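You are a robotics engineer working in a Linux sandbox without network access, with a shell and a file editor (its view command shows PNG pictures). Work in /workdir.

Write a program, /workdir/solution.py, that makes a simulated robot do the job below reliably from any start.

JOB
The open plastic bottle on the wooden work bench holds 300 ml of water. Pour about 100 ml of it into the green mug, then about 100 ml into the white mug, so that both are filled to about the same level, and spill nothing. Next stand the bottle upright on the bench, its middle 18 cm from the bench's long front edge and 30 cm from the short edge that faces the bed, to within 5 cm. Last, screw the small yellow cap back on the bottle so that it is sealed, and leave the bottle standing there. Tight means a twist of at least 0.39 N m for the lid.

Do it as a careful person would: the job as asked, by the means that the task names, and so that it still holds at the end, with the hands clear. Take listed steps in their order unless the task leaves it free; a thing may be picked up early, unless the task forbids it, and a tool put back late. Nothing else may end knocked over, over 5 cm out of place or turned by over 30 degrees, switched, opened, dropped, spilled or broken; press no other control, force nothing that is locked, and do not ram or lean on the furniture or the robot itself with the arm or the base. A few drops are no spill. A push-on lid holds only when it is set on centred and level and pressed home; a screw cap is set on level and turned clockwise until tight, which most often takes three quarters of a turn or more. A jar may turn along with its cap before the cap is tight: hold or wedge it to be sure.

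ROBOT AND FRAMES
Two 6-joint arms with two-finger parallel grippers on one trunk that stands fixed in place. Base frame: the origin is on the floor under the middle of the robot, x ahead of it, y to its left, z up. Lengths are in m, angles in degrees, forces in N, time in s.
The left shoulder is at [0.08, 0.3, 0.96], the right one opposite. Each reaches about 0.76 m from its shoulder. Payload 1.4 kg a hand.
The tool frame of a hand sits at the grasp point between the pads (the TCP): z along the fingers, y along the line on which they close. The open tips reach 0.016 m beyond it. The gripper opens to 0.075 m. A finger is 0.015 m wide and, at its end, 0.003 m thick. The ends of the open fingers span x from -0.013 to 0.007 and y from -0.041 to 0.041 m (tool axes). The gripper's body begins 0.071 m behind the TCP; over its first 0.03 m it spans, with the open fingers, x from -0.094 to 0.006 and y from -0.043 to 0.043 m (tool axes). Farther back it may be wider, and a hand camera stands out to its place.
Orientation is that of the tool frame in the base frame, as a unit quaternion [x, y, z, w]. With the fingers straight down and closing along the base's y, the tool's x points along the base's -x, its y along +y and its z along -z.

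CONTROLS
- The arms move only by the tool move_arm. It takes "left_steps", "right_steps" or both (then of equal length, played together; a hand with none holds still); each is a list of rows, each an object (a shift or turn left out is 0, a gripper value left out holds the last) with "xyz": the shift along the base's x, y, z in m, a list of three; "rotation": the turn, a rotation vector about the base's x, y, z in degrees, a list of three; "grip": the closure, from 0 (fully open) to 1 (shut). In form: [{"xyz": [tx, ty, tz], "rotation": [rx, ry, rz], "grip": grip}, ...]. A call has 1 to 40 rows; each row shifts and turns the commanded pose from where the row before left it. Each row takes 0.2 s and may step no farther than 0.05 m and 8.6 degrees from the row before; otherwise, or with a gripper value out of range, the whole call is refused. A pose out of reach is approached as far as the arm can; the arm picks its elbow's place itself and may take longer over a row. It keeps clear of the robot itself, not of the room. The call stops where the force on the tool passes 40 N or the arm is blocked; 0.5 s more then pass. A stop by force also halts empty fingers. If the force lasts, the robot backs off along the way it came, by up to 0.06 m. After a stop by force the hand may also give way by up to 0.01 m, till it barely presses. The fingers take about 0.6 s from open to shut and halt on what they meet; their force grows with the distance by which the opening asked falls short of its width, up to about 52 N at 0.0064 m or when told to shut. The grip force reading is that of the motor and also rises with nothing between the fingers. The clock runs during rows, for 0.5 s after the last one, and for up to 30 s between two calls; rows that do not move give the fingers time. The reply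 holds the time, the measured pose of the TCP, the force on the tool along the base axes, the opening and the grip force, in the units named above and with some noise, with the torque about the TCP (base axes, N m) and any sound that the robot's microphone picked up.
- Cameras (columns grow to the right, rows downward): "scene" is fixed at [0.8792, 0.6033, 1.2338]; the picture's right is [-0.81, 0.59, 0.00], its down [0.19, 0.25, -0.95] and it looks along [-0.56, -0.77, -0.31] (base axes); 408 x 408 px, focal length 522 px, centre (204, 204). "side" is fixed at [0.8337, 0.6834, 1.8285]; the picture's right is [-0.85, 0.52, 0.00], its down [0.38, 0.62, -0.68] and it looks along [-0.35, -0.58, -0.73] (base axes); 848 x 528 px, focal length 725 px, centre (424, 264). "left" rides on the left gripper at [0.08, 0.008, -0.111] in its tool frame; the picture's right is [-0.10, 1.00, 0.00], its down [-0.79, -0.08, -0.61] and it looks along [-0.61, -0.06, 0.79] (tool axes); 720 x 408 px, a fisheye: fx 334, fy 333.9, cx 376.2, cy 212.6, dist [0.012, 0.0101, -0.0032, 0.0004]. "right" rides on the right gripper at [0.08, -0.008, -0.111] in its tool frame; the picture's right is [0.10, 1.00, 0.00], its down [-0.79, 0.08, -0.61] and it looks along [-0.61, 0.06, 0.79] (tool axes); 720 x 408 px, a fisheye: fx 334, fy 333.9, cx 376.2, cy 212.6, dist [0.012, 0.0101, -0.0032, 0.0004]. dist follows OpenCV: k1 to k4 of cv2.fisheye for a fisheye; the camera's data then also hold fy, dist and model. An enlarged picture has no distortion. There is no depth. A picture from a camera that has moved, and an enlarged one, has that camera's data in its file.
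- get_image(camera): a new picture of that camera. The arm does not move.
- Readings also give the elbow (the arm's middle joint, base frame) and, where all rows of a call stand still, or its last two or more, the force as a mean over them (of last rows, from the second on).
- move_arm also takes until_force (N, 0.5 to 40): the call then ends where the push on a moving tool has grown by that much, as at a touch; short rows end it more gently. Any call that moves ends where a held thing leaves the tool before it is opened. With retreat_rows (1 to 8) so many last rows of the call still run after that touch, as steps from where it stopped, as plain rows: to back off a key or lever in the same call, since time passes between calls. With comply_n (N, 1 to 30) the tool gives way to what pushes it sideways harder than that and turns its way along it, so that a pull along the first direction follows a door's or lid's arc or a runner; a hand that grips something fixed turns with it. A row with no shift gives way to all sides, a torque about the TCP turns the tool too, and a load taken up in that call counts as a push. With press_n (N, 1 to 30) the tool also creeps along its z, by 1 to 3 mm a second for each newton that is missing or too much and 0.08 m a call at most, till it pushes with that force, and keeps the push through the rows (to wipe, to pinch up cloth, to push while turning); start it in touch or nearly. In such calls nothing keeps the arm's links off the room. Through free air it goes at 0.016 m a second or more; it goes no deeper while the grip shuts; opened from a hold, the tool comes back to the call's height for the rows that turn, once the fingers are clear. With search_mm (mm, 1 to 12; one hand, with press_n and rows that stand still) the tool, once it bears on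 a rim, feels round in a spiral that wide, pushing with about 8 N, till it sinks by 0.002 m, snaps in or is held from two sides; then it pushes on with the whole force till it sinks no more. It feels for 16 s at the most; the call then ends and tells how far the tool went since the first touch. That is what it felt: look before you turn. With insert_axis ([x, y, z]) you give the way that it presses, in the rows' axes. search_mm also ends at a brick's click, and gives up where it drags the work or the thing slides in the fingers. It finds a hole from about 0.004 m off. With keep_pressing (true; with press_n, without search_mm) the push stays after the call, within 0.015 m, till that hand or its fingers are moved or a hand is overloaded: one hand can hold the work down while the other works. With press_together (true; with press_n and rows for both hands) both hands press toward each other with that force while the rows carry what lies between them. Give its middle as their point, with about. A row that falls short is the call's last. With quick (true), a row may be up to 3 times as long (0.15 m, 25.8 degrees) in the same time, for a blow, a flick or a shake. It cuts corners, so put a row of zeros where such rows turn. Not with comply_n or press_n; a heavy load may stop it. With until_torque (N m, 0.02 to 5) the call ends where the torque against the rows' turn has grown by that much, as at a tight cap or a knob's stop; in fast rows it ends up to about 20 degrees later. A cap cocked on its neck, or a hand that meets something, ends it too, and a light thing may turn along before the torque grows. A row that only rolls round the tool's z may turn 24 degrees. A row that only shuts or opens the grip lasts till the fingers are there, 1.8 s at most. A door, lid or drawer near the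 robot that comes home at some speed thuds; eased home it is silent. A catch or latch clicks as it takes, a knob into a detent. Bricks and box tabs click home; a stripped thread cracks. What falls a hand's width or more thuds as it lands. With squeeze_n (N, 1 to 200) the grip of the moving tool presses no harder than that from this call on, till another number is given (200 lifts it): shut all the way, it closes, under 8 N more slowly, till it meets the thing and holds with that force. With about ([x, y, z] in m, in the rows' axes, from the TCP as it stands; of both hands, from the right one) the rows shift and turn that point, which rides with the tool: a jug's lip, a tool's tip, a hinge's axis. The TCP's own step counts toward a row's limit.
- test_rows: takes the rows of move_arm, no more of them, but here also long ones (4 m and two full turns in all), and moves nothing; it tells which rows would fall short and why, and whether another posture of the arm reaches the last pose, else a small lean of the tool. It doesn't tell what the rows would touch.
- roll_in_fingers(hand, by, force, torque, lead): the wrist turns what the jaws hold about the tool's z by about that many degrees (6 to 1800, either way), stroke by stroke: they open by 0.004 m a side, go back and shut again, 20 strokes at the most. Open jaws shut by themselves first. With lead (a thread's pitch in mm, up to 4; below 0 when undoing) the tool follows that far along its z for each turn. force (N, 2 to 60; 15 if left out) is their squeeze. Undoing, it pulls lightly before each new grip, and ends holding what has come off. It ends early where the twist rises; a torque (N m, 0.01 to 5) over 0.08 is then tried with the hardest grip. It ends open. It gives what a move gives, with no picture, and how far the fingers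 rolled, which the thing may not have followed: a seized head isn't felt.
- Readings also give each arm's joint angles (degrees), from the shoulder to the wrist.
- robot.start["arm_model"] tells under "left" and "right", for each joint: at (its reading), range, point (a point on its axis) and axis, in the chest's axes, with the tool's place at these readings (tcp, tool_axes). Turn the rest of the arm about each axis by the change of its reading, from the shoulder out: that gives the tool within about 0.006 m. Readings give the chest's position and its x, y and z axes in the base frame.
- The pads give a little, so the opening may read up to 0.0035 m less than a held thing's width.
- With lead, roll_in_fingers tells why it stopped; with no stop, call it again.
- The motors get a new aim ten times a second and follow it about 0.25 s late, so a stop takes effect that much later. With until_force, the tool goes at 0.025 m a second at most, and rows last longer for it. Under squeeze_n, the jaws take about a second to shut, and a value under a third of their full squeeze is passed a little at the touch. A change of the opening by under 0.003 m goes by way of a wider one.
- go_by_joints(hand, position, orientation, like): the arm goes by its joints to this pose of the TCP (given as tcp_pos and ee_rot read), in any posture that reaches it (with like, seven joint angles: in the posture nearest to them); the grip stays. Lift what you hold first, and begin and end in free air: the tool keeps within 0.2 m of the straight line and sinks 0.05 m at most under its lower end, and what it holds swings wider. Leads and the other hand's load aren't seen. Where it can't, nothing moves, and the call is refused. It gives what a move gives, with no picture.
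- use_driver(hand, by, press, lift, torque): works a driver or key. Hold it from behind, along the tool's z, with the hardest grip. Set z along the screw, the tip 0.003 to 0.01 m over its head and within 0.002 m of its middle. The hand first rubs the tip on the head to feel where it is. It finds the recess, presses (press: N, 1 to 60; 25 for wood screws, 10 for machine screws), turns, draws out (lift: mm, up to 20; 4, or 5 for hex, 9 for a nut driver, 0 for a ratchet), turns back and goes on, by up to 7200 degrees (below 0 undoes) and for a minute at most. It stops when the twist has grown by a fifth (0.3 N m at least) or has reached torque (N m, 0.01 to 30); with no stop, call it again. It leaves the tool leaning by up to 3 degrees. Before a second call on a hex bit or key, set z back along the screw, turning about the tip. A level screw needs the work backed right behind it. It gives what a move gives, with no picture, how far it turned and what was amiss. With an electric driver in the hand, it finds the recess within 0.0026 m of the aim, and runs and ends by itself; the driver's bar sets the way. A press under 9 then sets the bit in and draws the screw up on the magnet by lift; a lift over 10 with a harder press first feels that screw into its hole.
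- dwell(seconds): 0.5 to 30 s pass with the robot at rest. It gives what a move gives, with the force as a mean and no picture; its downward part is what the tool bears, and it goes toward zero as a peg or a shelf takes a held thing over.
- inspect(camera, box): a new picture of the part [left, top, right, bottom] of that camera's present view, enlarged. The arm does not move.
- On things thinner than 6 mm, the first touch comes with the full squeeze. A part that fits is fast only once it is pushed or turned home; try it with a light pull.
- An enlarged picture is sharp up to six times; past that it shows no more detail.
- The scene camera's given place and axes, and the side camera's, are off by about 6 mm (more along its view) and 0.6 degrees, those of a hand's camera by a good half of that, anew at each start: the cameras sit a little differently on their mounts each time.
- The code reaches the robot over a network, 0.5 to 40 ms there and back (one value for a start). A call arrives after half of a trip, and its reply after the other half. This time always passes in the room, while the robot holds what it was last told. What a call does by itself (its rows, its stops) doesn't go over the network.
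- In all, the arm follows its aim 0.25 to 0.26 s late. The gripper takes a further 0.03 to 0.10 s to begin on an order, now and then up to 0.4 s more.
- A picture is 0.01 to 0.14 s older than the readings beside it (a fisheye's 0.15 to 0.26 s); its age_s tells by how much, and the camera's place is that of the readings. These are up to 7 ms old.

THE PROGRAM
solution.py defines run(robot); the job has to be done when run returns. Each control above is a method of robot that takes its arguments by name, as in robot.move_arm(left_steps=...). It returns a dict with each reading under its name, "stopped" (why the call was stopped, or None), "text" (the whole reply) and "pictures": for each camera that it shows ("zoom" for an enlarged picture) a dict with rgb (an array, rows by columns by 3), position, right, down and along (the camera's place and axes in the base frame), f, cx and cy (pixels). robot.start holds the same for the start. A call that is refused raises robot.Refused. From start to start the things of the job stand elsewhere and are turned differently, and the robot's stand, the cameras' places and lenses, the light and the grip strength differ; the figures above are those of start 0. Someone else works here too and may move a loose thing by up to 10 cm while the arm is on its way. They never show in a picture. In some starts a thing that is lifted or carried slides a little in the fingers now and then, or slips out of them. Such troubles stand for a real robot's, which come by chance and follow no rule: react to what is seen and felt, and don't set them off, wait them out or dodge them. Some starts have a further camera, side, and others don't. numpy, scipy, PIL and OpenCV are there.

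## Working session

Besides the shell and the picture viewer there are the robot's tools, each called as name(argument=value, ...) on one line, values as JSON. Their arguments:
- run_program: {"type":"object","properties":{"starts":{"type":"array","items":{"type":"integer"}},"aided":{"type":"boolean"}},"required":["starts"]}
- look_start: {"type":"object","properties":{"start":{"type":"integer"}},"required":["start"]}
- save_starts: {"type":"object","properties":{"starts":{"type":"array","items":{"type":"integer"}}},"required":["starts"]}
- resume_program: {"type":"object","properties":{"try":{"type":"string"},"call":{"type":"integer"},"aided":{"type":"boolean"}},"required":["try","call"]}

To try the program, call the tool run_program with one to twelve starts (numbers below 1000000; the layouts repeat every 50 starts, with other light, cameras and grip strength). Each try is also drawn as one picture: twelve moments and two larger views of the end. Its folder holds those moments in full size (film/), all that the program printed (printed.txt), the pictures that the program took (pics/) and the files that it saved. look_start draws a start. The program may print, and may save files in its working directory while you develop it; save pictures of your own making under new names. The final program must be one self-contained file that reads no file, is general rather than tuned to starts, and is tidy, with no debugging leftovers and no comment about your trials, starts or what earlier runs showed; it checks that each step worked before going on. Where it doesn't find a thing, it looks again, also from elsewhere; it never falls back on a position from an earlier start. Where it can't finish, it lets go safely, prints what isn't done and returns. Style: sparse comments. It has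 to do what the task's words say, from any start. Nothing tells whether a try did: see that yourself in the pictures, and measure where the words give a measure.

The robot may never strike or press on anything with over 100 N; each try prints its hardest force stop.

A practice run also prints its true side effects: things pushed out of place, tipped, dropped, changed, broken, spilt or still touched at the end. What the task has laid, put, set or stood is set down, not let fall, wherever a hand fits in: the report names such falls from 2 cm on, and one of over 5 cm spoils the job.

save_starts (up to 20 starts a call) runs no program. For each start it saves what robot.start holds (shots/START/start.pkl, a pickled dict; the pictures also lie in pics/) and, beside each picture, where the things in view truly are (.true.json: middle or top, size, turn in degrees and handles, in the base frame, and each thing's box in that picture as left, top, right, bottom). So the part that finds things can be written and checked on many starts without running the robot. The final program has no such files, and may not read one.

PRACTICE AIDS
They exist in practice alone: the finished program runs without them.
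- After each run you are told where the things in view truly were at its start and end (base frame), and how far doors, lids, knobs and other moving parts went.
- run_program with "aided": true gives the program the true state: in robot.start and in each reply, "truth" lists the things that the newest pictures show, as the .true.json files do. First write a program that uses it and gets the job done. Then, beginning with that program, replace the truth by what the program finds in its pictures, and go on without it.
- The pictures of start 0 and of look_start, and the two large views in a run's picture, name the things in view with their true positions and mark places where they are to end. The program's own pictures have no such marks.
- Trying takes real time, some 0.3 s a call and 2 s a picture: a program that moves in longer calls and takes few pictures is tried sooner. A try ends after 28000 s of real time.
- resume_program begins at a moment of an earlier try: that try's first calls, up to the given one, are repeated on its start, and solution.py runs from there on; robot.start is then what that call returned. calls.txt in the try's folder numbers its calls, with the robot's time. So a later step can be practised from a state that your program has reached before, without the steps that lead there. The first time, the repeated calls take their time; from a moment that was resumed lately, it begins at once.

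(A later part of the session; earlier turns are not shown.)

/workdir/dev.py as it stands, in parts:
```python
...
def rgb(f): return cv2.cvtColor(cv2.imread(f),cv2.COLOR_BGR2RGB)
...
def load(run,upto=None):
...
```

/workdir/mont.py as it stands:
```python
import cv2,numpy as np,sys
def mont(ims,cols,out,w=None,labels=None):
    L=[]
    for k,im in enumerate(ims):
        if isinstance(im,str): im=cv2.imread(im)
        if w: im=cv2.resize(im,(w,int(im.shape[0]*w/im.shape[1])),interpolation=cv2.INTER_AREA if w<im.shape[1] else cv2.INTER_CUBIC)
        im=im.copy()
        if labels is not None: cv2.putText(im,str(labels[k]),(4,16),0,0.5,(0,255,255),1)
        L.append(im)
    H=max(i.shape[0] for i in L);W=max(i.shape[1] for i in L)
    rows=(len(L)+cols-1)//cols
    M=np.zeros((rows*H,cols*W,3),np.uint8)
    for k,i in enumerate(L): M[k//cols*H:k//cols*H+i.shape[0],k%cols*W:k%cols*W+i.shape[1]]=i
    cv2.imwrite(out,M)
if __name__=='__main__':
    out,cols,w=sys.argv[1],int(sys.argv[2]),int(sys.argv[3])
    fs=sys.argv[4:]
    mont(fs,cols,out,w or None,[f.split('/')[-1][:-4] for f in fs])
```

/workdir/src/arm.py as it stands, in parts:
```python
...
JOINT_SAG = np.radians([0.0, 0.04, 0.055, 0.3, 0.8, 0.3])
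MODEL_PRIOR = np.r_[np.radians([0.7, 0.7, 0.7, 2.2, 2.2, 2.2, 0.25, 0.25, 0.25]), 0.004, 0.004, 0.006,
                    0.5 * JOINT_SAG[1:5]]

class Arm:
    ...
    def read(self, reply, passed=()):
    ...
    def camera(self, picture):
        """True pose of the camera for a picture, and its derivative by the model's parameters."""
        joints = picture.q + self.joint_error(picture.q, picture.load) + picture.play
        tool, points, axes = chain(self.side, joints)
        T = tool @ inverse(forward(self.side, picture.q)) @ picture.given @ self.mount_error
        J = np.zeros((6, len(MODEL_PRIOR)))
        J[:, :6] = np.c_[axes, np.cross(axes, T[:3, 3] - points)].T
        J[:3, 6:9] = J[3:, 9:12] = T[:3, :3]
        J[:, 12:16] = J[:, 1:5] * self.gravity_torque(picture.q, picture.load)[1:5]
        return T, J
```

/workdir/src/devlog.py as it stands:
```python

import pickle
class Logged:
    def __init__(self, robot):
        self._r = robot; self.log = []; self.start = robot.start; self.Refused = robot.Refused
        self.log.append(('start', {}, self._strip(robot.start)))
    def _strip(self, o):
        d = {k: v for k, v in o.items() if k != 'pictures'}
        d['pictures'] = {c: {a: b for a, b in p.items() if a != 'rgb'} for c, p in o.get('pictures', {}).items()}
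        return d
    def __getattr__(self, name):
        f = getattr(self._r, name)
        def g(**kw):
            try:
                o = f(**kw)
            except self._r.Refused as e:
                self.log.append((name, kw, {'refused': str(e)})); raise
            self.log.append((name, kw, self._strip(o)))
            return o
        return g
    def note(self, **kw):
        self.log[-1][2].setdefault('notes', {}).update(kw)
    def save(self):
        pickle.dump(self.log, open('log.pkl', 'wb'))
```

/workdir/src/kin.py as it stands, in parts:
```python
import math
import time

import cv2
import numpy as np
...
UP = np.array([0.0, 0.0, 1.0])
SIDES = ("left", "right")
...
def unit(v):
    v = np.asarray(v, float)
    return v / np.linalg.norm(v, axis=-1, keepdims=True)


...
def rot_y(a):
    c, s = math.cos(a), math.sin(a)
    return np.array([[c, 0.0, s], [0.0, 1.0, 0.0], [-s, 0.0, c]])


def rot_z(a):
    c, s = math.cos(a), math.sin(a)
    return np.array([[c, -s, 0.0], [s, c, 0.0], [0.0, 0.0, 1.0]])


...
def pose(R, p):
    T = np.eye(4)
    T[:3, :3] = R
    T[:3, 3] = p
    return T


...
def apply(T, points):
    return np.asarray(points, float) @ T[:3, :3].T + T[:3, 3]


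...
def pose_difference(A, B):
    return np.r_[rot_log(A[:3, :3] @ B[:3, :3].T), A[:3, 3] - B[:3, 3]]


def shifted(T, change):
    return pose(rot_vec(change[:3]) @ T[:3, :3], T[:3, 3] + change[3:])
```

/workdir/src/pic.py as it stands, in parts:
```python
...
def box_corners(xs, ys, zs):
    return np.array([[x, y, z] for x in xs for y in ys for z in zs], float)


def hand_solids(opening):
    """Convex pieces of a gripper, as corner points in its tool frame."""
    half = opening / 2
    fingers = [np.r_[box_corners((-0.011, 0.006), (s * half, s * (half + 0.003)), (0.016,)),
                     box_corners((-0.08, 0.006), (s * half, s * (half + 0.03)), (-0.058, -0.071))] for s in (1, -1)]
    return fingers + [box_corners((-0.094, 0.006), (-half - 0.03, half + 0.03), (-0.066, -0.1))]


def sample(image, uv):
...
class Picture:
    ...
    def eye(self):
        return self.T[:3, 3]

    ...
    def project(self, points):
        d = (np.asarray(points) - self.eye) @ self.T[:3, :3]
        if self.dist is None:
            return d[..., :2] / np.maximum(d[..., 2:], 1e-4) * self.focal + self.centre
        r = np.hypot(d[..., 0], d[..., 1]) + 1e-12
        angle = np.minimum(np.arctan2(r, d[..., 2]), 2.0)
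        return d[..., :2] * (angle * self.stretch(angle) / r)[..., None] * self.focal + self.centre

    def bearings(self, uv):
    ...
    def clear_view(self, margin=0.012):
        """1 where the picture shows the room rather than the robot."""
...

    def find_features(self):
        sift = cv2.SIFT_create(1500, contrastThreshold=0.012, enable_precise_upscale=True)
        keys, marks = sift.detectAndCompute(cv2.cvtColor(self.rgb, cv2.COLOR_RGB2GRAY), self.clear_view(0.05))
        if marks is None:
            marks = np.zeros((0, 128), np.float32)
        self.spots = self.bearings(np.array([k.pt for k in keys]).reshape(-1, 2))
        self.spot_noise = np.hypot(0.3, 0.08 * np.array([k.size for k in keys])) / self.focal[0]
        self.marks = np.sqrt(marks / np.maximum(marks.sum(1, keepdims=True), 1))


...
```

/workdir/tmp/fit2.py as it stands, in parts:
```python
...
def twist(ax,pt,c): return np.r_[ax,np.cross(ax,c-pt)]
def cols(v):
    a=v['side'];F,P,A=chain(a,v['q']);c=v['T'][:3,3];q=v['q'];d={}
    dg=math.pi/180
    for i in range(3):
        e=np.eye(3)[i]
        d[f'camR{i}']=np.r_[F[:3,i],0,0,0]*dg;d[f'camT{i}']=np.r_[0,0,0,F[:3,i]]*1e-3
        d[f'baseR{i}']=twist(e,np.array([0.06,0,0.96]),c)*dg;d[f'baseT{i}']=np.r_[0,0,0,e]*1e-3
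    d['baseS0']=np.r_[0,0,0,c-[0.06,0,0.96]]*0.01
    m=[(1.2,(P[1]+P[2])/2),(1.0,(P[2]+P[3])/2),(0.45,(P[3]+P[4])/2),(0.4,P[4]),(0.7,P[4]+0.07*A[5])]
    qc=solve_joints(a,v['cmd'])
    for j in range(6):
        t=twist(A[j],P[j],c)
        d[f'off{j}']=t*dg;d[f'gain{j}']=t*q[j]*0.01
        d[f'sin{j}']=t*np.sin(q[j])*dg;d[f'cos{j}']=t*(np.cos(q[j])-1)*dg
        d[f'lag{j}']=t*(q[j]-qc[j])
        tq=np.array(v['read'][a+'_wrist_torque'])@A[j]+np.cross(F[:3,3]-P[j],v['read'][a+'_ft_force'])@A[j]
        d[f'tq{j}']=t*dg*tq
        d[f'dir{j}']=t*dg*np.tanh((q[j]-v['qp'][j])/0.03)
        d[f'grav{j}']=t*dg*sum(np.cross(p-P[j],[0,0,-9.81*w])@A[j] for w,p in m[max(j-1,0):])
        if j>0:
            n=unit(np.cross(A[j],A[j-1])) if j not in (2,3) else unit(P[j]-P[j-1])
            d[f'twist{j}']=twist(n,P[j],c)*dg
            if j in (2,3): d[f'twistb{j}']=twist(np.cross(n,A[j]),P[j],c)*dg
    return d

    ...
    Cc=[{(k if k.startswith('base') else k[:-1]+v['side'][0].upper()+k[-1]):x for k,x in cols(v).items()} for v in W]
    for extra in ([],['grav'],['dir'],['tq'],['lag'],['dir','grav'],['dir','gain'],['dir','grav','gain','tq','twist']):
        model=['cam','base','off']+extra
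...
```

View /workdir/tmp/a.jpg

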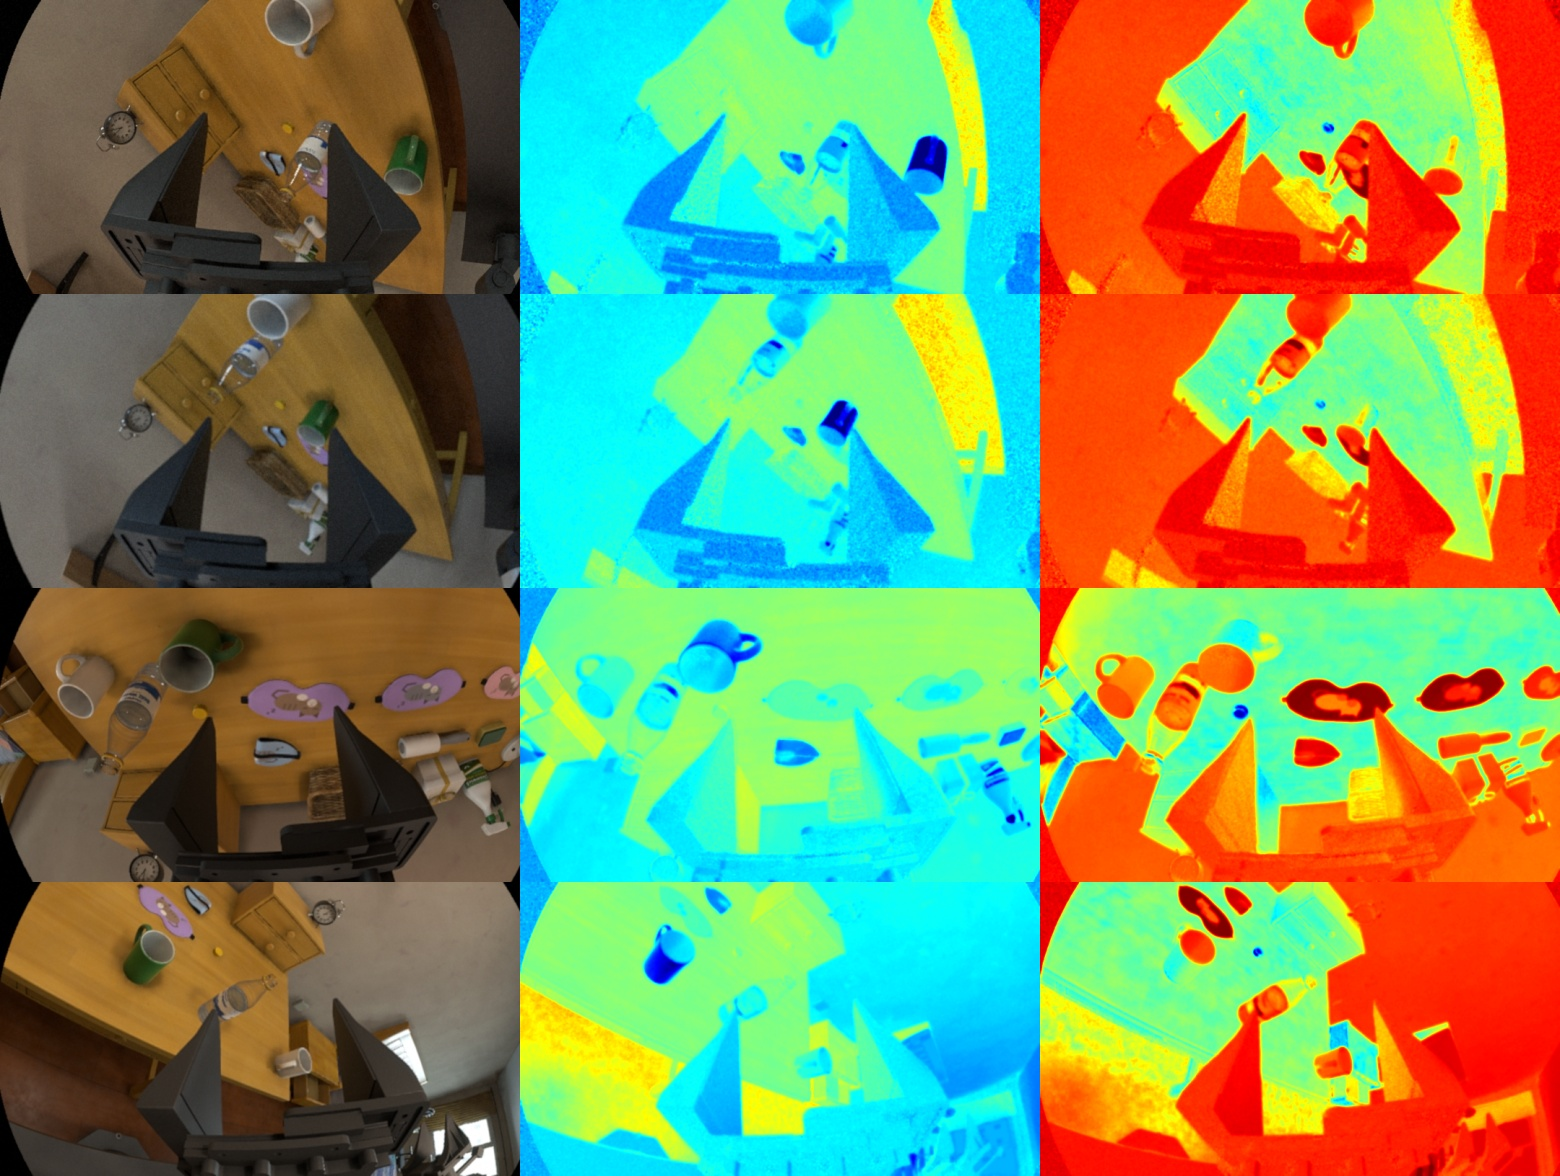

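```bash
cd /workdir; cp src/pic.py tmp/pic_sift.py; python3 - <<'E'
s=open('src/pic.py').read()
s=s[:s.index('    def find_features')]
s=s.replace("box_corners((-0.094, 0.006), (-half - 0.03, half + 0.03), (-0.066, -0.1))","box_corners((-0.094, 0.003), (-0.052, 0.052), (-0.064, -0.1))").replace("(-0.08, 0.006), (s * half, s * (half + 0.03)), (-0.058, -0.071)","(-0.08, 0.003), (s * half, s * (half + 0.027)), (-0.052, -0.064)")
s+='''    @cached_property
    def clear(self):
        return self.clear_view(0.03).astype(np.float32)

    @cached_property
    def smooth(self):
        return cv2.GaussianBlur(self.rgb.astype(np.float32), (0, 0), 0.8)

    @cached_property
    def tint(self):
        """Log colour relative to the bench top: redness, blueness and brightness."""
        d = np.log(self.smooth / self.arm.wood + 0.12 * self.arm.wood[1] / self.arm.wood)
        d -= np.log(1 + 0.12 * self.arm.wood[1] / self.arm.wood)
        return np.dstack([d[..., 0] - d[..., 1], d[..., 2] - d[..., 1], d[..., 1]]).astype(np.float32)

    @cached_property
    def classes(self):
        red, blue, light = np.moveaxis(self.tint, 2, 0)
        green = ramp(-red - 0.45 * blue, 0.15, 0.3) * ramp(-red, 0.17, 0.3)
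        pale = ramp(blue, 0.25, 0.45) * ramp(-red, -0.02, 0.08) * (1 - green)
        yellow = ramp(-blue, 0.2, 0.45) * ramp(red, -0.3, -0.2) * ramp(light, -0.8, -0.5)
        wood = ramp(-blue, -0.5, -0.3) * ramp(-np.abs(red), -0.25, -0.15) * ramp(light, -0.9, -0.6)
        return np.dstack([wood, green, pale, yellow])

    def colours_at(self, points):
        """Colour classes at points in space, and whether the picture shows them."""
        uv = self.project(points)
        return sample(self.classes, uv), sample(self.clear, uv) > 0.99

    @cached_property
    def lines(self):
        """Straight edges: the normal of each one's plane of sight, its direction and its length."""
        grey = self.smooth @ np.float32([0.5, 0.4, 0.1])
        grey = (255 * np.clip(grey / np.percentile(grey, 99), 0, 1) ** 0.7).astype(np.uint8)
        ends = cv2.createLineSegmentDetector(cv2.LSD_REFINE_STD, 0.8, 0.6, 1.2).detect(grey)[0]
        ends = np.zeros((0, 2, 2)) if ends is None else ends.reshape(-1, 2, 2)
        length = np.linalg.norm(ends[:, 0] - ends[:, 1], axis=1)
        keep = (length > 16) & (sample(self.clear, ends.mean(1)) > 0.99)
        a, b = self.bearings(ends[keep, 0]), self.bearings(ends[keep, 1])
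        return unit(np.cross(a, b)), unit(b - a), length[keep]

    def edge_offsets(self, points, normals, inside, reach):
        """How far along its normal each outline point lies from the picture's edge, in pixels."""
        pixel = np.linalg.norm(points - self.eye, axis=1) / self.focal[0]
        steps = np.arange(-reach - 3, reach + 3.1, 0.5)
        uv = self.project(points[:, None] + normals[:, None] * (pixel[:, None] * steps)[..., None])
        member = np.minimum(sample(self.classes, uv) @ np.float32(inside), 1)
        drop = (member[:, :-12] + member[:, 3:-9] - member[:, 9:-3] - member[:, 12:]) / 2
        rough = (drop * (1 - 0.3 * (steps[6:-6] / reach) ** 2)).argmax(1)
        slope = (np.gradient(sample(self.smooth, uv), axis=1) ** 2).sum(2)
        offset = steps[rough + 6]
        for _ in range(3):
            weight = slope * np.exp(-((steps - offset[:, None]) / 2.0) ** 2) + 1e-9
            offset = weight @ steps / weight.sum(1)
        seen = sample(self.clear, uv).min(1) > 0.99
        return offset, pixel, seen, seen & (drop.max(1) > 0.45) & (np.abs(offset) < reach)


def ramp(x, low, high):
    return np.clip((x - low) / (high - low), 0, 1)
'''
open('src/pic.py','w').write(s)
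s=open('src/kin.py').read().replace("import time\n","import time\nfrom functools import cached_property\n")
open('src/kin.py','w').write(s)
s=open('src/arm.py').read()
s=s.replace("0.5 * JOINT_SAG[1:5]]","0.5 * JOINT_SAG[1:5], 0.005, 0.005, 0.005]")
s=s.replace("        J = np.zeros((6, len(MODEL_PRIOR)))","        T[:3, 3] += self.model[16:19]\n        J = np.zeros((6, len(MODEL_PRIOR)))\n        J[3:, 16:19] = np.eye(3)")
open('src/arm.py','w').write(s)
E
cat > src/find.py <<'E'


BENCH_Z = 0.76
WOOD, GREEN, PALE, YELLOW = np.eye(4)
MUG_RADIUS, MUG_HEIGHT = 0.039, 0.095
BOTTLE_RADIUS, BOTTLE_HEIGHT = 0.032, 0.213
CAP_RADIUS, CAP_HEIGHT = 0.016, 0.013

# Outlines as (radius, height) corners, with the colour classes found inside them.
MUG_SHAPE = [(0.034, 0.0), (0.0375, 0.002), (0.039, 0.007), (0.039, 0.0935), (0.0375, 0.095)]
LABEL_SHAPE = [(0.0315, 0.06), (0.0315, 0.11)]
CAP_SHAPE = [(0.0158, 0.0), (0.0156, 0.011), (0.014, 0.013)]
LOOKS = {"green mug": (MUG_SHAPE, GREEN + PALE), "white mug": (MUG_SHAPE, PALE),
         "bottle": (LABEL_SHAPE, PALE + GREEN), "cap": (CAP_SHAPE, YELLOW)}


def outline(shape, T, eye, count=48):
    """Silhouette of a convex solid of revolution: points and outward normals."""
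    turn = np.linspace(0, 2 * math.pi, 72, endpoint=False)
    points = apply(T, np.concatenate([np.c_[r * np.cos(turn), r * np.sin(turn), z + 0 * turn] for r, z in shape]))
    ahead = unit(points.mean(0) - eye)
    across = unit(np.cross(ahead, T[:3, 2] + 1e-3))
    flat = (points - eye) @ np.c_[across, np.cross(ahead, across)] / ((points - eye) @ ahead)[:, None]
    hull = cv2.convexHull(flat.astype(np.float32), returnPoints=False).ravel()
    hull = np.r_[hull, hull[0]]
    run = np.r_[0, np.cumsum(np.linalg.norm(np.diff(flat[hull], axis=0), axis=1))]
    at = np.interp((np.arange(count) + 0.5) / count * run[-1], run, np.arange(len(run)))
    a, b = points[hull[at.astype(int)]], points[hull[at.astype(int) + 1]]
    edge = a + (b - a) * (at % 1)[:, None]
    return edge, unit(np.cross(b - a, edge - eye))


def standing(xy):
    return pose(np.eye(3), [xy[0], xy[1], BENCH_Z])


def probes(name):
    """Colour tests round a standing thing: toward the camera, sideways, height, class weights."""
    if name == "cap":
        return [(0, 0, 0.011, 4 * YELLOW)] + [(a, b, 0.007, -YELLOW) for a, b in
                                              ((0.04, 0), (-0.04, 0), (0, 0.028), (0, -0.028))]
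    if name == "bottle":
        tests = [(0.026, s * 0.018, z, PALE + GREEN) for s in (-1, 1) for z in (0.07, 0.1)]
        tests += [(0, s * 0.044, z, -PALE - GREEN) for s in (-1, 1) for z in (0.07, 0.1)]
        return tests + [(-0.015, 0, 0.11, 3 * PALE), (0, 0, 0.205, -PALE), (0.032, 0, 0.035, -2 * PALE - 4 * GREEN)]
    wall = GREEN if name == "green mug" else PALE
    tests = [(0.03, s * 0.025, z, wall) for s in (-1, 1) for z in (0.02, 0.045, 0.075)]
    tests += [(0, s * 0.052, z, -wall) for s in (-1, 1) for z in (0.03, 0.07)]
    return tests + [(-0.015, 0, 0.095, 2 * PALE), (-0.045, 0, 0.108, -2 * PALE), (0.055, 0, 0, -2 * wall)]


def likeness(name, pictures, places):
    tests = probes(name)
    near, side, height = np.array([t[:3] for t in tests]).T
    weights = np.array([t[3] for t in tests])
    total, count = 0.0, 0.0
    for picture in pictures:
        toward = unit(picture.eye[:2] - places)[:, None]
        xy = places[:, None] + near[:, None] * toward + side[:, None] * (toward[..., ::-1] * [-1, 1])
        colours, seen = picture.colours_at(np.dstack([xy, BENCH_Z + height + 0 * xy[..., 0]]))
        usable = seen.all(1)
        total = total + usable * (colours * weights).sum((1, 2)) / weights.max(1).clip(0).sum()
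        count = count + usable
    return total / (count + 0.1 * len(pictures))


def grid(xs, ys, step):
    return np.stack(np.meshgrid(np.arange(*xs, step), np.arange(*ys, step)), -1).reshape(-1, 2)


class Scene:
    """The bench and the things on it, fitted to the hand cameras' pictures."""

    def __init__(self, arms):
        self.arms = arms
        self.yaw = 0.0
        self.edges = None
        self.place = {}
        self.handle = {}

    def on_bench(self, front, end):
        """Point of the bench top at these distances from the front edge and from the end by the bed."""
        local = np.stack(np.broadcast_arrays(self.edges[0] + front, self.edges[1] + end, BENCH_Z), -1)
        return local @ rot_z(self.yaw).T

    def learn_wood(self, pictures):
        spots = box_corners(np.arange(0.4, 0.7, 0.02), np.arange(-0.2, 0.4, 0.02), [BENCH_Z])
        for arm in self.arms.values():
            colours = [sample(p.smooth, p.project(spots))[sample(p.clear, p.project(spots)) > 0.99]
                       for p in pictures if p.arm is arm]
            arm.wood = np.median(np.concatenate(colours), axis=0)

    def find_yaw(self, pictures):
        normals = np.concatenate([p.lines[0] @ p.T[:3, :3].T for p in pictures])
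        lengths = np.concatenate([p.lines[2] for p in pictures]) * (np.abs(normals[:, 2]) > 0.15)
        self.yaw = np.angle(lengths ** 2 @ np.exp(4j * np.arctan2(normals[:, 1], normals[:, 0]))) / 4

    def find_edges(self, pictures):
        axes = rot_z(self.yaw)
        edges, scores = [], []
        for k, across, along in ((0, (0.12, 0.5), (-0.2, 0.5)), (1, (-0.6, -0.1), (0.35, 0.7))):
            across = np.arange(*across, 0.004)
            points = (across[:, None, None] * axes[:, k] + np.arange(*along, 0.01)[:, None] * axes[:, 1 - k]
                      + BENCH_Z * UP)
            total, count = 0.0, 0.0
            for picture in pictures:
                colours, seen = picture.colours_at(points)
                seen = seen[4:] & seen[:-4] & (across[2:-2, None] < picture.eye @ axes[:, k])
                total = total + ((colours[4:] - colours[:-4]) @ WOOD * seen).sum(1)
                count = count + seen.sum(1)
            score = ndimage.uniform_filter1d(total / (count + 15), 3)
            edges.append(across[2 + score.argmax()])
            scores.append(score.max())
        self.edges = np.array(edges) if min(scores) > 0.3 else None
        return scores

    def search(self, name, pictures):
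        """Best place on the bench for a standing thing, and how well it fits the colours."""
        places = self.on_bench(*grid((0.01, 0.56), (0.01, 0.9), 0.008).T)[:, :2]
        for other, xy in self.place.items():
            if other != name and "cap" not in (name, other):
                places = places[np.linalg.norm(places - xy, axis=1) > 0.06]
        places = places[likeness(name, pictures, places).argmax()] + grid((-0.016, 0.017), (-0.016, 0.017), 0.002)
        score = likeness(name, pictures, places)
        return places[score >= score.max() - 0.03].mean(0), score.max()

    def find_handle(self, name, pictures):
        turn = np.radians(np.arange(0, 360, 5))
        out = np.c_[np.cos(turn), np.sin(turn), 0 * turn]
        points = np.stack([r * out + z * UP for r, z in ((0.06, 0.079), (0.07, 0.066), (0.071, 0.05), (0.06, 0.03))], 1)
        total, count = 0.0, 2.0
        for picture in pictures:
            colours, seen = picture.colours_at(apply(standing(self.place[name]), points))
            total = total + (colours @ (GREEN if name == "green mug" else PALE) * seen).sum(1)
            count = count + seen.sum(1)
        self.handle[name] = turn[ndimage.uniform_filter1d(total / count, 3, mode="wrap").argmax()]

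    def line_terms(self, picture, slack):
        """Furniture edges run along the bench's sides or upright: misfits and their derivatives."""
        normal, along, length = picture.lines
        normal, along = normal @ picture.T[:3, :3].T, along @ picture.T[:3, :3].T
        axes = rot_z(self.yaw)
        lever = np.maximum(np.abs(along @ axes), 0.2)
        best = (np.abs(normal @ axes) / lever).argmin(1)
        lever, axes = lever[np.arange(len(best)), best], axes.T[best]
        misfit = (normal * axes).sum(1) / lever
        noise = np.hypot(0.002, 0.35 / length)
        weight = 1 / noise / (1 + (misfit / np.maximum(2 * noise, slack)) ** 2)
        return misfit * weight, np.cross(normal, axes) * (weight / lever)[:, None]

    def contours(self, picture, names):
        for name in names:
            shape, inside = LOOKS[name]
            yield (name, inside, *outline(shape, standing(self.place[name]), picture.eye, 16 if name == "cap" else 48))
        for k in range(2 * (self.edges is not None)):
            inward, along = rot_z(self.yaw).T[[k, 1 - k]]
            run = np.arange(0.02, (0.9, 0.42)[k], 0.015)
            points = self.on_bench(run * k, run * (1 - k))
            if picture.eye @ inward > self.edges[k] + 0.01:
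                yield k, WOOD, points, unit(np.cross(points - picture.eye, along)) * (2 * k - 1)

    def fit(self, pictures, names, schedule, calibrate=False):
        """Adjust the pictures' poses, the places of the named things and, if asked, the arms' models."""
        sizes = {**{k: 6 for k in pictures}, **{name: 2 for name in names}}
        if calibrate:
            sizes.update({"yaw": 1, 0: 1, 1: 1, **{side: len(MODEL_PRIOR) for side in SIDES}})
        ends = np.cumsum(list(sizes.values()))
        slots = {key: np.arange(end - size, end) for (key, size), end in zip(sizes.items(), ends)}
        tie = 1 / np.repeat([math.radians(0.05), 0.0004] if calibrate else [math.radians(0.15), 0.001], 3)

        def add(misfit, slopes):
            index = np.concatenate([slots[key] for key in slopes if key in slots])
            J = np.column_stack([slope for key, slope in slopes.items() if key in slots])
            H[np.ix_(index, index)] += J.T @ J
            g[index] += J.T @ misfit

        for reach in schedule:
            H, g = 100.0 * np.eye(ends[-1]), np.zeros(ends[-1])
            tally = {name: np.zeros(2) for name in names}
            for picture in pictures:
                expected, slope = picture.arm.camera(picture)
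                add(tie * pose_difference(picture.T, expected), {picture: np.diag(tie), picture.arm.side: -slope * tie[:, None]})
                misfit, slope = self.line_terms(picture, 0.002 * reach)
                add(misfit, {picture: np.c_[slope, 0 * slope], "yaw": -slope[:, 2]})
                for key, inside, points, normals in self.contours(picture, names):
                    offset, pixel, seen, found = picture.edge_offsets(points, normals, inside, reach)
                    weight = found / (1 + (offset / max(0.9, 0.3 * reach)) ** 2) / 0.8
                    push = normals * (weight / pixel)[:, None]
                    slopes = {picture: np.c_[np.cross(points - picture.eye, push), push]}
                    if key in names:
                        slopes[key] = -push[:, :2]
                        tally[key] += (found & (np.abs(offset) < 1.5)).mean(), seen.mean()
                    else:
                        slopes.update({key: -push @ rot_z(self.yaw)[:, key], "yaw": np.cross(push, points)[:, 2]})
                    add(offset * weight, slopes)
            for side in SIDES * calibrate:
                add(self.arms[side].model / MODEL_PRIOR, {side: np.diag(1 / MODEL_PRIOR)})
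            for key in getattr(self, "frozen", ()):  #DEV
                H[slots[key], slots[key]] += 1e12  #DEV
            step = -np.linalg.solve(H, g)
            self.H, self.slots = H, slots  #DEV
            for picture in pictures:
                picture.T = shifted(picture.T, step[slots[picture]])
            for name in names:
                self.place[name] = self.place[name] + step[slots[name]]
            if calibrate:
                self.yaw += step[slots["yaw"]][0]
                if self.edges is not None:
                    self.edges += step[np.r_[slots[0], slots[1]]]
                for side in SIDES:
                    self.arms[side].model += step[slots[side]]
        return tally
E
cat > tmp/t3.py <<'E'
exec(open('dev.py').read())
KEY={'green mug':'green','white mug':'white','bottle':'bottle','cap':'cap'}
for run in sys.argv[1:]:
    arms,P,truth,L=load(run,52 if '005_' in run else 18);t=time.time()
    S=Scene(arms);S.learn_wood(P);S.find_yaw(P);y0=S.yaw
    S.fit(P,[],[60,60,40,40,30,20,20,10,10,5,5,3],True)
    def show():
        for a in SIDES: m=arms[a].model;print('     ',deg(m[:9]).round(2),(m[9:12]*1000).round(1),deg(m[12:16]).round(2),(m[16:]*1000).round(1),deg(m[1:4].sum()).round(2))
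    print(run,'yaw',deg(y0).round(1),deg(S.yaw).round(2),np.round(S.find_edges(P),2),S.edges-truth['bench']['top'][:2],end=' ')
    for n in LOOKS:
        S.place[n],sc=S.search(n,P);print(n[0],(1000*(S.place[n]-truth[KEY[n]]['xy'])).round(),round(sc,2),end=' ')
    print()
    ta=S.fit(P,list(LOOKS),[12,12,8,8,5,5,3,3,3],True)
    D=np.array([pose_difference(p.T,p.arm.camera(p)[0]) for p in P])
    print('   ',round(time.time()-t,1),deg(S.yaw).round(2),S.edges-truth['bench']['top'][:2],*[f"{n[0]}{(1000*(S.place[n]-truth[KEY[n]]['xy'])).round(1)}{ta[n][0]/ta[n][1]:.2f}" for n in LOOKS],'res',deg(D[:,:3].std()).round(3),(D[:,3:].std()*1000).round(2))
    for n in list(LOOKS)[:2]: S.find_handle(n,P)
    for n in LOOKS: S.place[n]=truth[KEY[n]]['xy']
    S.yaw=0;S.frozen=[*LOOKS,'yaw'];S.fit(P,list(LOOKS),[12,12,8,8,5,5,3,3,3],True);show()
    print('    handle',[round((deg(S.handle[n])-truth[KEY[n]]['yaw']+180)%360-180) for n in S.handle],S.edges-truth['bench']['top'][:2])
    pickle.dump((arms,P,truth,S),open('/tmp/'+run[5:]+'.pkl','wb'))
E
python3 tmp/t3.py runs/006_* runs/005_*
```

```text
runs/006_start2 yaw 0.9 -0.05 [0.85 0.52] [-0.116 -0.744] g [12.  1.] 0.69 w [ 6. -3.] 0.7 b [8. 0.] 0.51 c [ 1. -2.] 0.44 
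    2.4 -0.36 [-0.12 -0.75] g[11.  -1.3]0.83 w[ 8.1 -4.2]0.83 b[10.7 -3.4]0.73 c[ 7.9 -2.5]0.42 res 0.054 0.34
      [ 0.35 -0.33  0.45 -3.92 -0.68  2.12  0.17  0.23  0.21] [-1.7 -3.4  3.3] [ 0.05 -0.   -0.29  0.52] [-11.3  -2.1   9.3] -3.8
      [ 0.05 -0.13 -0.04 -1.77  0.02 -0.5  -0.   -0.16 -0.15] [  1.6  -1.9 -10.4] [ 0.01  0.02  0.35 -0.79] [-3.6  2.6  3. ] -1.94
    handle [2, 2] [-0.128 -0.748]Traceback (most recent call last):
  File "/workdir/tmp/t3.py", line 9, in <module>
    print(run,'yaw',deg(y0).round(1),deg(S.yaw).round(2),np.round(S.find_edges(P),2),S.edges-truth['bench']['top'][:2],end=' ')
                                                                                     ~~~~~~~^~~~~~~~~~~~~~~~~~~~~~~~~~
TypeError: unsupported operand type(s) for -: 'NoneType' and 'list'
```

```bash
cd /workdir
sed -i "s/S.edges-truth\['bench'\]\['top'\]\[:2\],end/S.edges,end/; s/^    ta=S.fit/    if S.edges is None: S.edges=np.array(truth['bench']['top'][:2])-[.13,.75]\n    ta=S.fit/" tmp/t3.py; python3 tmp/t3.py runs/006_* runs/005_*
```

```text
runs/006_start2 yaw 0.9 -0.05 [0.85 0.52] [ 0.244 -0.244] g [12.  1.] 0.69 w [ 6. -3.] 0.7 b [8. 0.] 0.51 c [ 1. -2.] 0.44 
    2.2 -0.36 [-0.12 -0.75] g[11.  -1.3]0.83 w[ 8.1 -4.2]0.83 b[10.7 -3.4]0.73 c[ 7.9 -2.5]0.42 res 0.054 0.34
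      [ 0.35 -0.33  0.45 -3.92 -0.68  2.12  0.17  0.23  0.21] [-1.7 -3.4  3.3] [ 0.05 -0.   -0.29  0.52] [-11.3  -2.1   9.3] -3.8
      [ 0.05 -0.13 -0.04 -1.77  0.02 -0.5  -0.   -0.16 -0.15] [  1.6  -1.9 -10.4] [ 0.01  0.02  0.35 -0.79] [-3.6  2.6  3. ] -1.94
    handle [2, 2] [-0.128 -0.748]
runs/006_start21 yaw -1.7 0.1 [0.71 0.27] None Traceback (most recent call last):
  File "/workdir/tmp/t3.py", line 11, in <module>
    S.place[n],sc=S.search(n,P);print(n[0],(1000*(S.place[n]-truth[KEY[n]]['xy'])).round(),round(sc,2),end=' ')
                  ~~~~~~~~^^^^^
  File "/workdir/src/find.py", line 119, in search
    places = self.on_bench(*grid((0.01, 0.56), (0.01, 0.9), 0.008).T)[:, :2]
             ~~~~~~~~~~~~~^^^^^^^^^^^^^^^^^^^^^^^^^^^^^^^^^^^^^^^^^^^
  File "/workdir/src/find.py", line 83, in on_bench
    local = np.stack(np.broadcast_arrays(self.edges[0] + front, self.edges[1] + end, BENCH_Z), -1)
                                         ~~~~~~~~~~^^^
TypeError: 'NoneType' object is not subscriptable
```

```bash
cd /workdir; python3 - <<'E'
s=open('src/find.py').read()
s=s.replace('''        for k, across, along in ((0, (0.12, 0.5), (-0.2, 0.5)), (1, (-0.6, -0.1), (0.35, 0.7))):
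            across = np.arange(*across, 0.004)
''','''        for k, across in enumerate((np.arange(0.12, 0.5, 0.004), np.arange(-0.6, -0.1, 0.004))):
            along = (edges[0] + 0.02, edges[0] + 0.3) if k else (-0.2, 0.5)
''').replace("min(scores) > 0.3","min(scores) > 0.2")
open('src/find.py','w').write(s)
E
timeout 400 python3 tmp/t3.py runs/006_* runs/005_*
```

```text
runs/006_start2 yaw 0.9 -0.05 [0.85 0.51] [ 0.244 -0.244] g [12.  1.] 0.69 w [ 6. -3.] 0.7 b [8. 0.] 0.51 c [ 1. -2.] 0.44 
    2.7 -0.36 [-0.12 -0.75] g[11.  -1.3]0.83 w[ 8.1 -4.2]0.83 b[10.7 -3.4]0.73 c[ 7.9 -2.5]0.42 res 0.054 0.34
      [ 0.35 -0.33  0.45 -3.92 -0.68  2.12  0.17  0.23  0.21] [-1.7 -3.4  3.3] [ 0.05 -0.   -0.29  0.52] [-11.3  -2.1   9.3] -3.8
      [ 0.05 -0.13 -0.04 -1.77  0.02 -0.5  -0.   -0.16 -0.15] [  1.6  -1.9 -10.4] [ 0.01  0.02  0.35 -0.79] [-3.6  2.6  3. ] -1.94
    handle [2, 2] [-0.128 -0.748]
runs/006_start21 yaw -1.7 0.1 [0.71 0.27] [ 0.38 -0.3 ] g [-4. -2.] 0.68 w [0. 1.] 0.75 b [-1. -5.] 0.55 c [-12. -11.] 0.51 
    2.3 -0.37 [-0.137 -0.752] g[-4.4 -3.2]0.81 w[-9.5 -5.5]0.87 b[-5.5 -5.9]0.75 c[-8.9 -8.3]0.54 res 0.042 0.26
      [-0.   -0.19 -0.25  1.16  0.42 -5.29 -0.12  0.39  0.26] [-4.4 -0.1 -1.8] [-0.   -0.02 -0.17  0.27] [4.3 1.6 2.1] 0.72
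      [ 0.26 -0.36 -0.6   2.72 -2.14  2.57 -0.27  0.1   0.08] [  2.5   3.4 -10.4] [ 0.   -0.   -0.34 -0.85] [11.3  2.2 -4. ] 1.75
    handle [-4, -1] [-0.129 -0.749]
runs/006_start23 yaw 1.0 -0.66 [0.56 0.49] [ 0.28 -0.4 ] g [-1. -4.] 0.69 w [-3. -6.] 0.79 b [ 0. -5.] 0.57 c [-12.  -4.] 0.72 
    2.4 -0.37 [-0.136 -0.748] g[-5.5 -1.2]0.84 w[-9.7 -1.3]0.88 b[-6.8 -3.1]0.83 c[-9.9 -5. ]0.46 res 0.041 0.25
      [ 0.63 -0.2  -0.52  2.14 -1.11 -0.65  0.06 -0.1  -0.08] [ 0.6  1.3 -0.7] [ 0.02 -0.02 -0.27  0.43] [ 7.7 -2.  -1.5] 1.42
      [ 0.66 -0.62  0.17  0.4  -2.04  2.81 -0.04  0.03  0.03] [-0.1  4.2 -0.3] [ 0.03  0.01 -0.23 -0.75] [ 5.7 -0.  -1.5] -0.05
    handle [0, -2] [-0.129 -0.749]
runs/006_start30 yaw 2.7 -0.67 [0.57 0.31] [ 0.328 -0.344] g [  2. -11.] 0.52 w [ 2. -9.] 0.61 b [ 5. -6.] 0.55 c [13. -3.] 0.38 
    2.4 0.22 [-0.12  -0.746] g[5.  7.5]0.73 w[8.2 3.9]0.76 b[8.9 6.4]0.74 c[7.2 6.7]0.49 res 0.077 0.44
      [-0.41 -0.14  0.26  0.15  2.03  2.11  0.11  0.26  0.24] [-0.2 -4.2 -2.4] [-0.01 -0.01 -0.21  0.44] [ 3.1 -4.6  8.5] 0.27
      [ 1.17 -0.87  2.4  -4.77 -1.76  3.38  0.19 -0.3  -0.17] [ 2.3 -3.2  5.3] [ 0.04  0.07  0.5  -0.17] [-13.3  -2.6  14.2] -3.24
    handle [-1, -2] [-0.126 -0.748]
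runs/006_start37 yaw -2.0 0.19 [0.5  0.45] [ 0.224 -0.356] g [ 1. -0.] 0.6 w [-3.  1.] 0.65 b [-4.  4.] 0.5 c [-10.   3.] 0.67 
    2.6 -0.04 [-0.138 -0.75 ] g[-9.5 -1.3]0.76 w[-8.4  0.1]0.81 b[-7.8 -0.2]0.65 c[-11.5  -2.8]0.59 res 0.051 0.33
      [-0.05  0.14 -0.04  1.23  0.36 -0.99  0.27  0.2   0.13] [ 0.4 -0.1 -3.9] [ 0.   -0.01 -0.15  0.2 ] [6.2 0.9 4.8] 1.33
      [-0.38 -0.56  1.11  1.22  1.65 -2.98 -0.2  -0.31 -0.33] [2.9 1.9 5.6] [ 0.02  0.03  0.33 -0.33] [9.9 0.4 3.7] 1.77
    handle [3, 2] [-0.129 -0.75 ]
runs/006_start48 yaw -0.5 -0.37 [0.79 0.25] [ 0.268 -0.252] g [-12.  -8.] 0.53 w [-9. -7.] 0.74 b [-101. -310.] 0.39 c [-12. -12.] 0.63 
    2.5 -0.17 [-0.145 -0.753] g[-14.6  -3.2]0.70 w[-16.2  -3.5]0.84 b[-103.7 -305.9]0.11 c[-15.9  -5.7]0.58 res 0.039 0.23
      [ 0.22  0.03  0.09  4.37 -0.22 -2.46 -0.19  0.15  0.07] [ 1.9 -2.6 -7.4] [ 0.   -0.02 -0.23  0.38] [17.1  0.8  4.2] 4.5
      [ 0.53 -0.61 -0.13  2.93 -2.98  0.63  0.11 -0.26 -0.16] [-1.7  0.9 -1.7] [ 0.   -0.    0.01 -0.89] [13.4  5.7 -6.4] 2.19
    handle [0, 1] [-0.13 -0.75]
runs/005_start0 yaw -1.4 0.4 [0.63 0.36] [ 0.292 -0.3  ] g [8. 2.] 0.73 w [162. 160.] 0.54 b [-137. -158.] 0.32 c [6. 5.] 0.76 
    7.6 0.74 [-0.128 -0.751] g[-0.1  5.7]0.88 w[154.9 166. ]0.25 b[-146.4 -156.2]0.20 c[1.5 7.5]0.61 res 0.02 0.13
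      [-0.23 -0.46 -0.25  1.53  1.3  -0.42  0.1   0.02  0.01] [-0.8 -0.2 -1.5] [-0.01 -0.   -0.11 -0.32] [ 8.4 -2.1 -3.1] 0.81
      [-0.52 -1.02  0.   -2.52  1.18 -2.43  0.23 -0.19 -0.22] [ 2.5 -1.8  0.4] [ 0.02 -0.    0.09 -0.07] [-11.1   2.7  -2.7] -3.53
    handle [1, 80] [-0.129 -0.748]
runs/005_start7 yaw -1.6 0.18 [0.92 0.51] [ 0.272 -0.308] g [-8.  4.] 0.66 w [-7. -9.] 0.66 b [ 1. -5.] 0.56 c [-7. -1.] 0.89 
    6.6 -0.04 [-0.139 -0.75 ] g[-11.4  -1.1]0.83 w[-10.9  -2.6]0.89 b[-9.7 -2.3]0.71 c[-12.9  -2.3]0.69 res 0.034 0.22
      [-0.19 -0.36 -0.27  1.64  1.11  1.79 -0.23  0.19  0.2 ] [-1.1 -1.4  5.1] [ 0.   -0.01 -0.26 -1.33] [10.  -3.5 -4.9] 1.01
      [-0.04 -0.49 -0.09  3.01 -1.15 -2.95  0.13 -0.26 -0.29] [-0.2 -0.1  2.2] [ 0.01 -0.01  0.02  0.08] [11.2  6.9 -3.5] 2.43
    handle [1, 0] [-0.128 -0.748]
runs/005_start9 yaw -1.9 0.16 [0.53 0.54] [ 0.34  -0.352] g [ 8. -8.] 0.6 w [12.  0.] 0.71 b [11. -2.] 0.53 c [ 4. -3.] 0.85 
    6.5 -0.3 [-0.124 -0.751] g[ 7.  -6.2]0.82 w[ 4.8 -5.6]0.91 b[ 6.  -6.4]0.70 c[ 2.2 -7.3]0.70 res 0.036 0.19
      [ 0.36 -0.17 -0.52 -2.5  -1.58 -1.14 -0.02 -0.01 -0.08] [  4.    2.  -11.1] [-0.   -0.01 -0.14 -1.21] [-10.2   4.7  -1.4] -3.2
      [-0.32 -0.64  0.17 -1.09 -0.25 -1.54 -0.02 -0.22 -0.14] [-4.5  2.2 -3.2] [ 0.    0.   -0.02 -0.78] [-2.6  3.1 -0.2] -1.56
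    handle [-1, -3] [-0.13  -0.749]
```

```bash
cd /workdir; python3 - <<'E'
s=open('tmp/fit2.py').read()
s=s.replace("        d[f'sin{j}']","        if j>2: d[f'comp{j}']=np.r_[0,0,0,np.cross(A[j],F[:3,3]-P[j])]*dg\n        if j<3: d[f'shift{j}']=np.r_[0,0,0,np.eye(3)[j]]*1e-3;d[f'l1s{j}']=np.r_[0,0,0,rot_z(q[0])[:,j]]*1e-3;d[f'l3s{j}']=np.r_[0,0,0,(rot_z(q[0])@rot_y(q[1]+q[2]))[:,j]]*1e-3;d[f'l4s{j}']=np.r_[0,0,0,(rot_z(q[0])@rot_y(q[1:4].sum()))[:,j]]*1e-3\n        d[f'tcp{j}']=twist(A[j],F[:3,3] if j>2 else P[j],c)*dg\n        d[f'sin{j}']")
s=s[:s.index("    for extra in")]+'''    for extra in (['off'],['tcp'],['off','comp'],['off','shift'],['off','l1s'],['off','l3s'],['off','l4s'],['off','comp','shift']):
        model=['cam','base','dir','grav']+extra
        K=sorted(k for k in {**Cc[0],**Cc[1]} if any(k.startswith(m) for m in model))
        A=np.array([[c.get(k,0)/sg for k in K] for c in Cc]).transpose(0,2,1).reshape(-1,len(K))
        H=A.T@A+np.eye(len(K))*0.002
        x=np.linalg.solve(H,A.T@y.ravel());r=(y.ravel()-A@x).reshape(-1,6)
        print(run[-6:],extra,'rms deg',round(r[:,:3].std()*0.1,3),'mm',round(r[:,3:].std(),2))
        if extra[-1]=='shift':
            print('    ',*[f"{g}{np.array([v for k,v in zip(K,x) if k[:-1]==g])}" for g in sorted({k[:-1] for k in K}) if g[:3] not in('dir','cam')])
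'''
open('tmp/fit3.py','w').write(s)
E
python3 tmp/fit3.py runs/005_start*
```

```text
start0 ['off'] rms deg 0.04 mm 0.5
start0 ['tcp'] rms deg 0.051 mm 0.9
start0 ['off', 'comp'] rms deg 0.04 mm 0.45
start0 ['off', 'shift'] rms deg 0.041 mm 0.48
     baseR[ 0.09  0.32 -1.16] baseS[0.55] baseT[-3.16 -0.46  1.34] gravL[ 0.    0.04 -0.01  0.33  0.86  0.  ] gravR[ 0.    0.07 -0.03  0.6   1.37  0.  ] offL[ 1.25 -0.1   0.38  1.14  1.27  0.23] offR[ 1.29 -0.52  0.49 -2.86  1.11 -1.31] shiftL[-1.23 -1.56  0.16] shiftR[-1.93  1.1   1.18]
start0 ['off', 'l1s'] rms deg 0.04 mm 0.49
start0 ['off', 'l3s'] rms deg 0.04 mm 0.48
start0 ['off', 'l4s'] rms deg 0.04 mm 0.45
start0 ['off', 'comp', 'shift'] rms deg 0.04 mm 0.44
     baseR[ 0.05  0.33 -1.09] baseS[0.39] baseT[-3.09 -0.14  0.4 ] compL[-0.56 -0.19 -0.82] compR[-0.22 -0.3   0.67] gravL[0.   0.04 0.04 0.3  0.85 0.  ] gravR[0.   0.07 0.05 0.48 1.31 0.  ] offL[ 1.21 -0.34  0.09  1.45  1.29  0.39] offR[ 1.25 -0.57 -0.19 -2.46  1.11 -1.53] shiftL[-1.21 -1.04 -0.1 ] shiftR[-1.89  0.89  0.51]
start7 ['off'] rms deg 0.053 mm 0.61
start7 ['tcp'] rms deg 0.062 mm 0.92
start7 ['off', 'comp'] rms deg 0.051 mm 0.54
start7 ['off', 'shift'] rms deg 0.052 mm 0.56
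     baseR[ 0.45 -2.02  0.44] baseS[0.36] baseT[ 2.64  1.88 -2.22] gravL[ 0.    0.03  0.16  0.01  0.52 -0.  ] gravR[ 0.    0.05  0.03  0.27  1.71 -0.  ] offL[-0.64  0.62 -0.92  1.65  1.04  1.57] offR[-0.2   0.47  0.08  2.75 -1.11 -1.84] shiftL[ 1.2  -1.42 -1.3 ] shiftR[ 1.44  3.29 -0.92]
start7 ['off', 'l1s'] rms deg 0.052 mm 0.55
start7 ['off', 'l3s'] rms deg 0.052 mm 0.59
start7 ['off', 'l4s'] rms deg 0.052 mm 0.56
start7 ['off', 'comp', 'shift'] rms deg 0.051 mm 0.52
     baseR[ 0.39 -2.01  0.48] baseS[0.25] baseT[ 2.77  2.04 -2.66] compL[-0.46 -0.46 -0.86] compR[ 0.07  0.03 -1.23] gravL[ 0.    0.03  0.2  -0.04  0.52  0.  ] gravR[ 0.    0.05  0.03  0.29  1.61 -0.  ] offL[-0.64  0.4  -1.2   1.94  1.08  2.24] offR[-0.23  0.52  0.02  2.71 -1.09 -1.5 ] shiftL[ 1.26 -0.58 -2.01] shiftR[ 1.51  2.62 -0.65]
start9 ['off'] rms deg 0.062 mm 0.74
start9 ['tcp'] rms deg 0.068 mm 1.31
start9 ['off', 'comp'] rms deg 0.06 mm 0.72
start9 ['off', 'shift'] rms deg 0.059 mm 0.67
     baseR[ 0.38  0.83 -0.07] baseS[-2.25] baseT[-0.35  4.39  5.3 ] gravL[0.   0.02 0.14 0.18 0.91 0.  ] gravR[0.   0.05 0.02 0.41 0.66 0.  ] offL[-0.64  0.6  -0.58 -2.74 -1.72 -1.27] offR[-0.97  0.27  0.72 -1.6  -0.37 -0.28] shiftL[-0.32  5.52  2.  ] shiftR[-0.03 -1.13  3.3 ]
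start9 ['off', 'l1s'] rms deg 0.059 mm 0.67
start9 ['off', 'l3s'] rms deg 0.059 mm 0.66
start9 ['off', 'l4s'] rms deg 0.059 mm 0.68
start9 ['off', 'comp', 'shift'] rms deg 0.059 mm 0.66
     baseR[ 0.37  0.84 -0.06] baseS[-2.3] baseT[-0.33  4.52  4.82] compL[-0.15 -0.06  3.11] compR[-0.18 -0.18 -4.66] gravL[0.   0.02 0.15 0.17 0.91 0.  ] gravR[0.   0.05 0.07 0.33 0.64 0.  ] offL[-0.64  0.54 -0.67 -2.66 -1.72 -1.9 ] offR[-0.97  0.2   0.32 -1.33 -0.37  1.11] shiftL[-0.32  5.62  2.17] shiftR[-0.02 -1.1   2.65]
```

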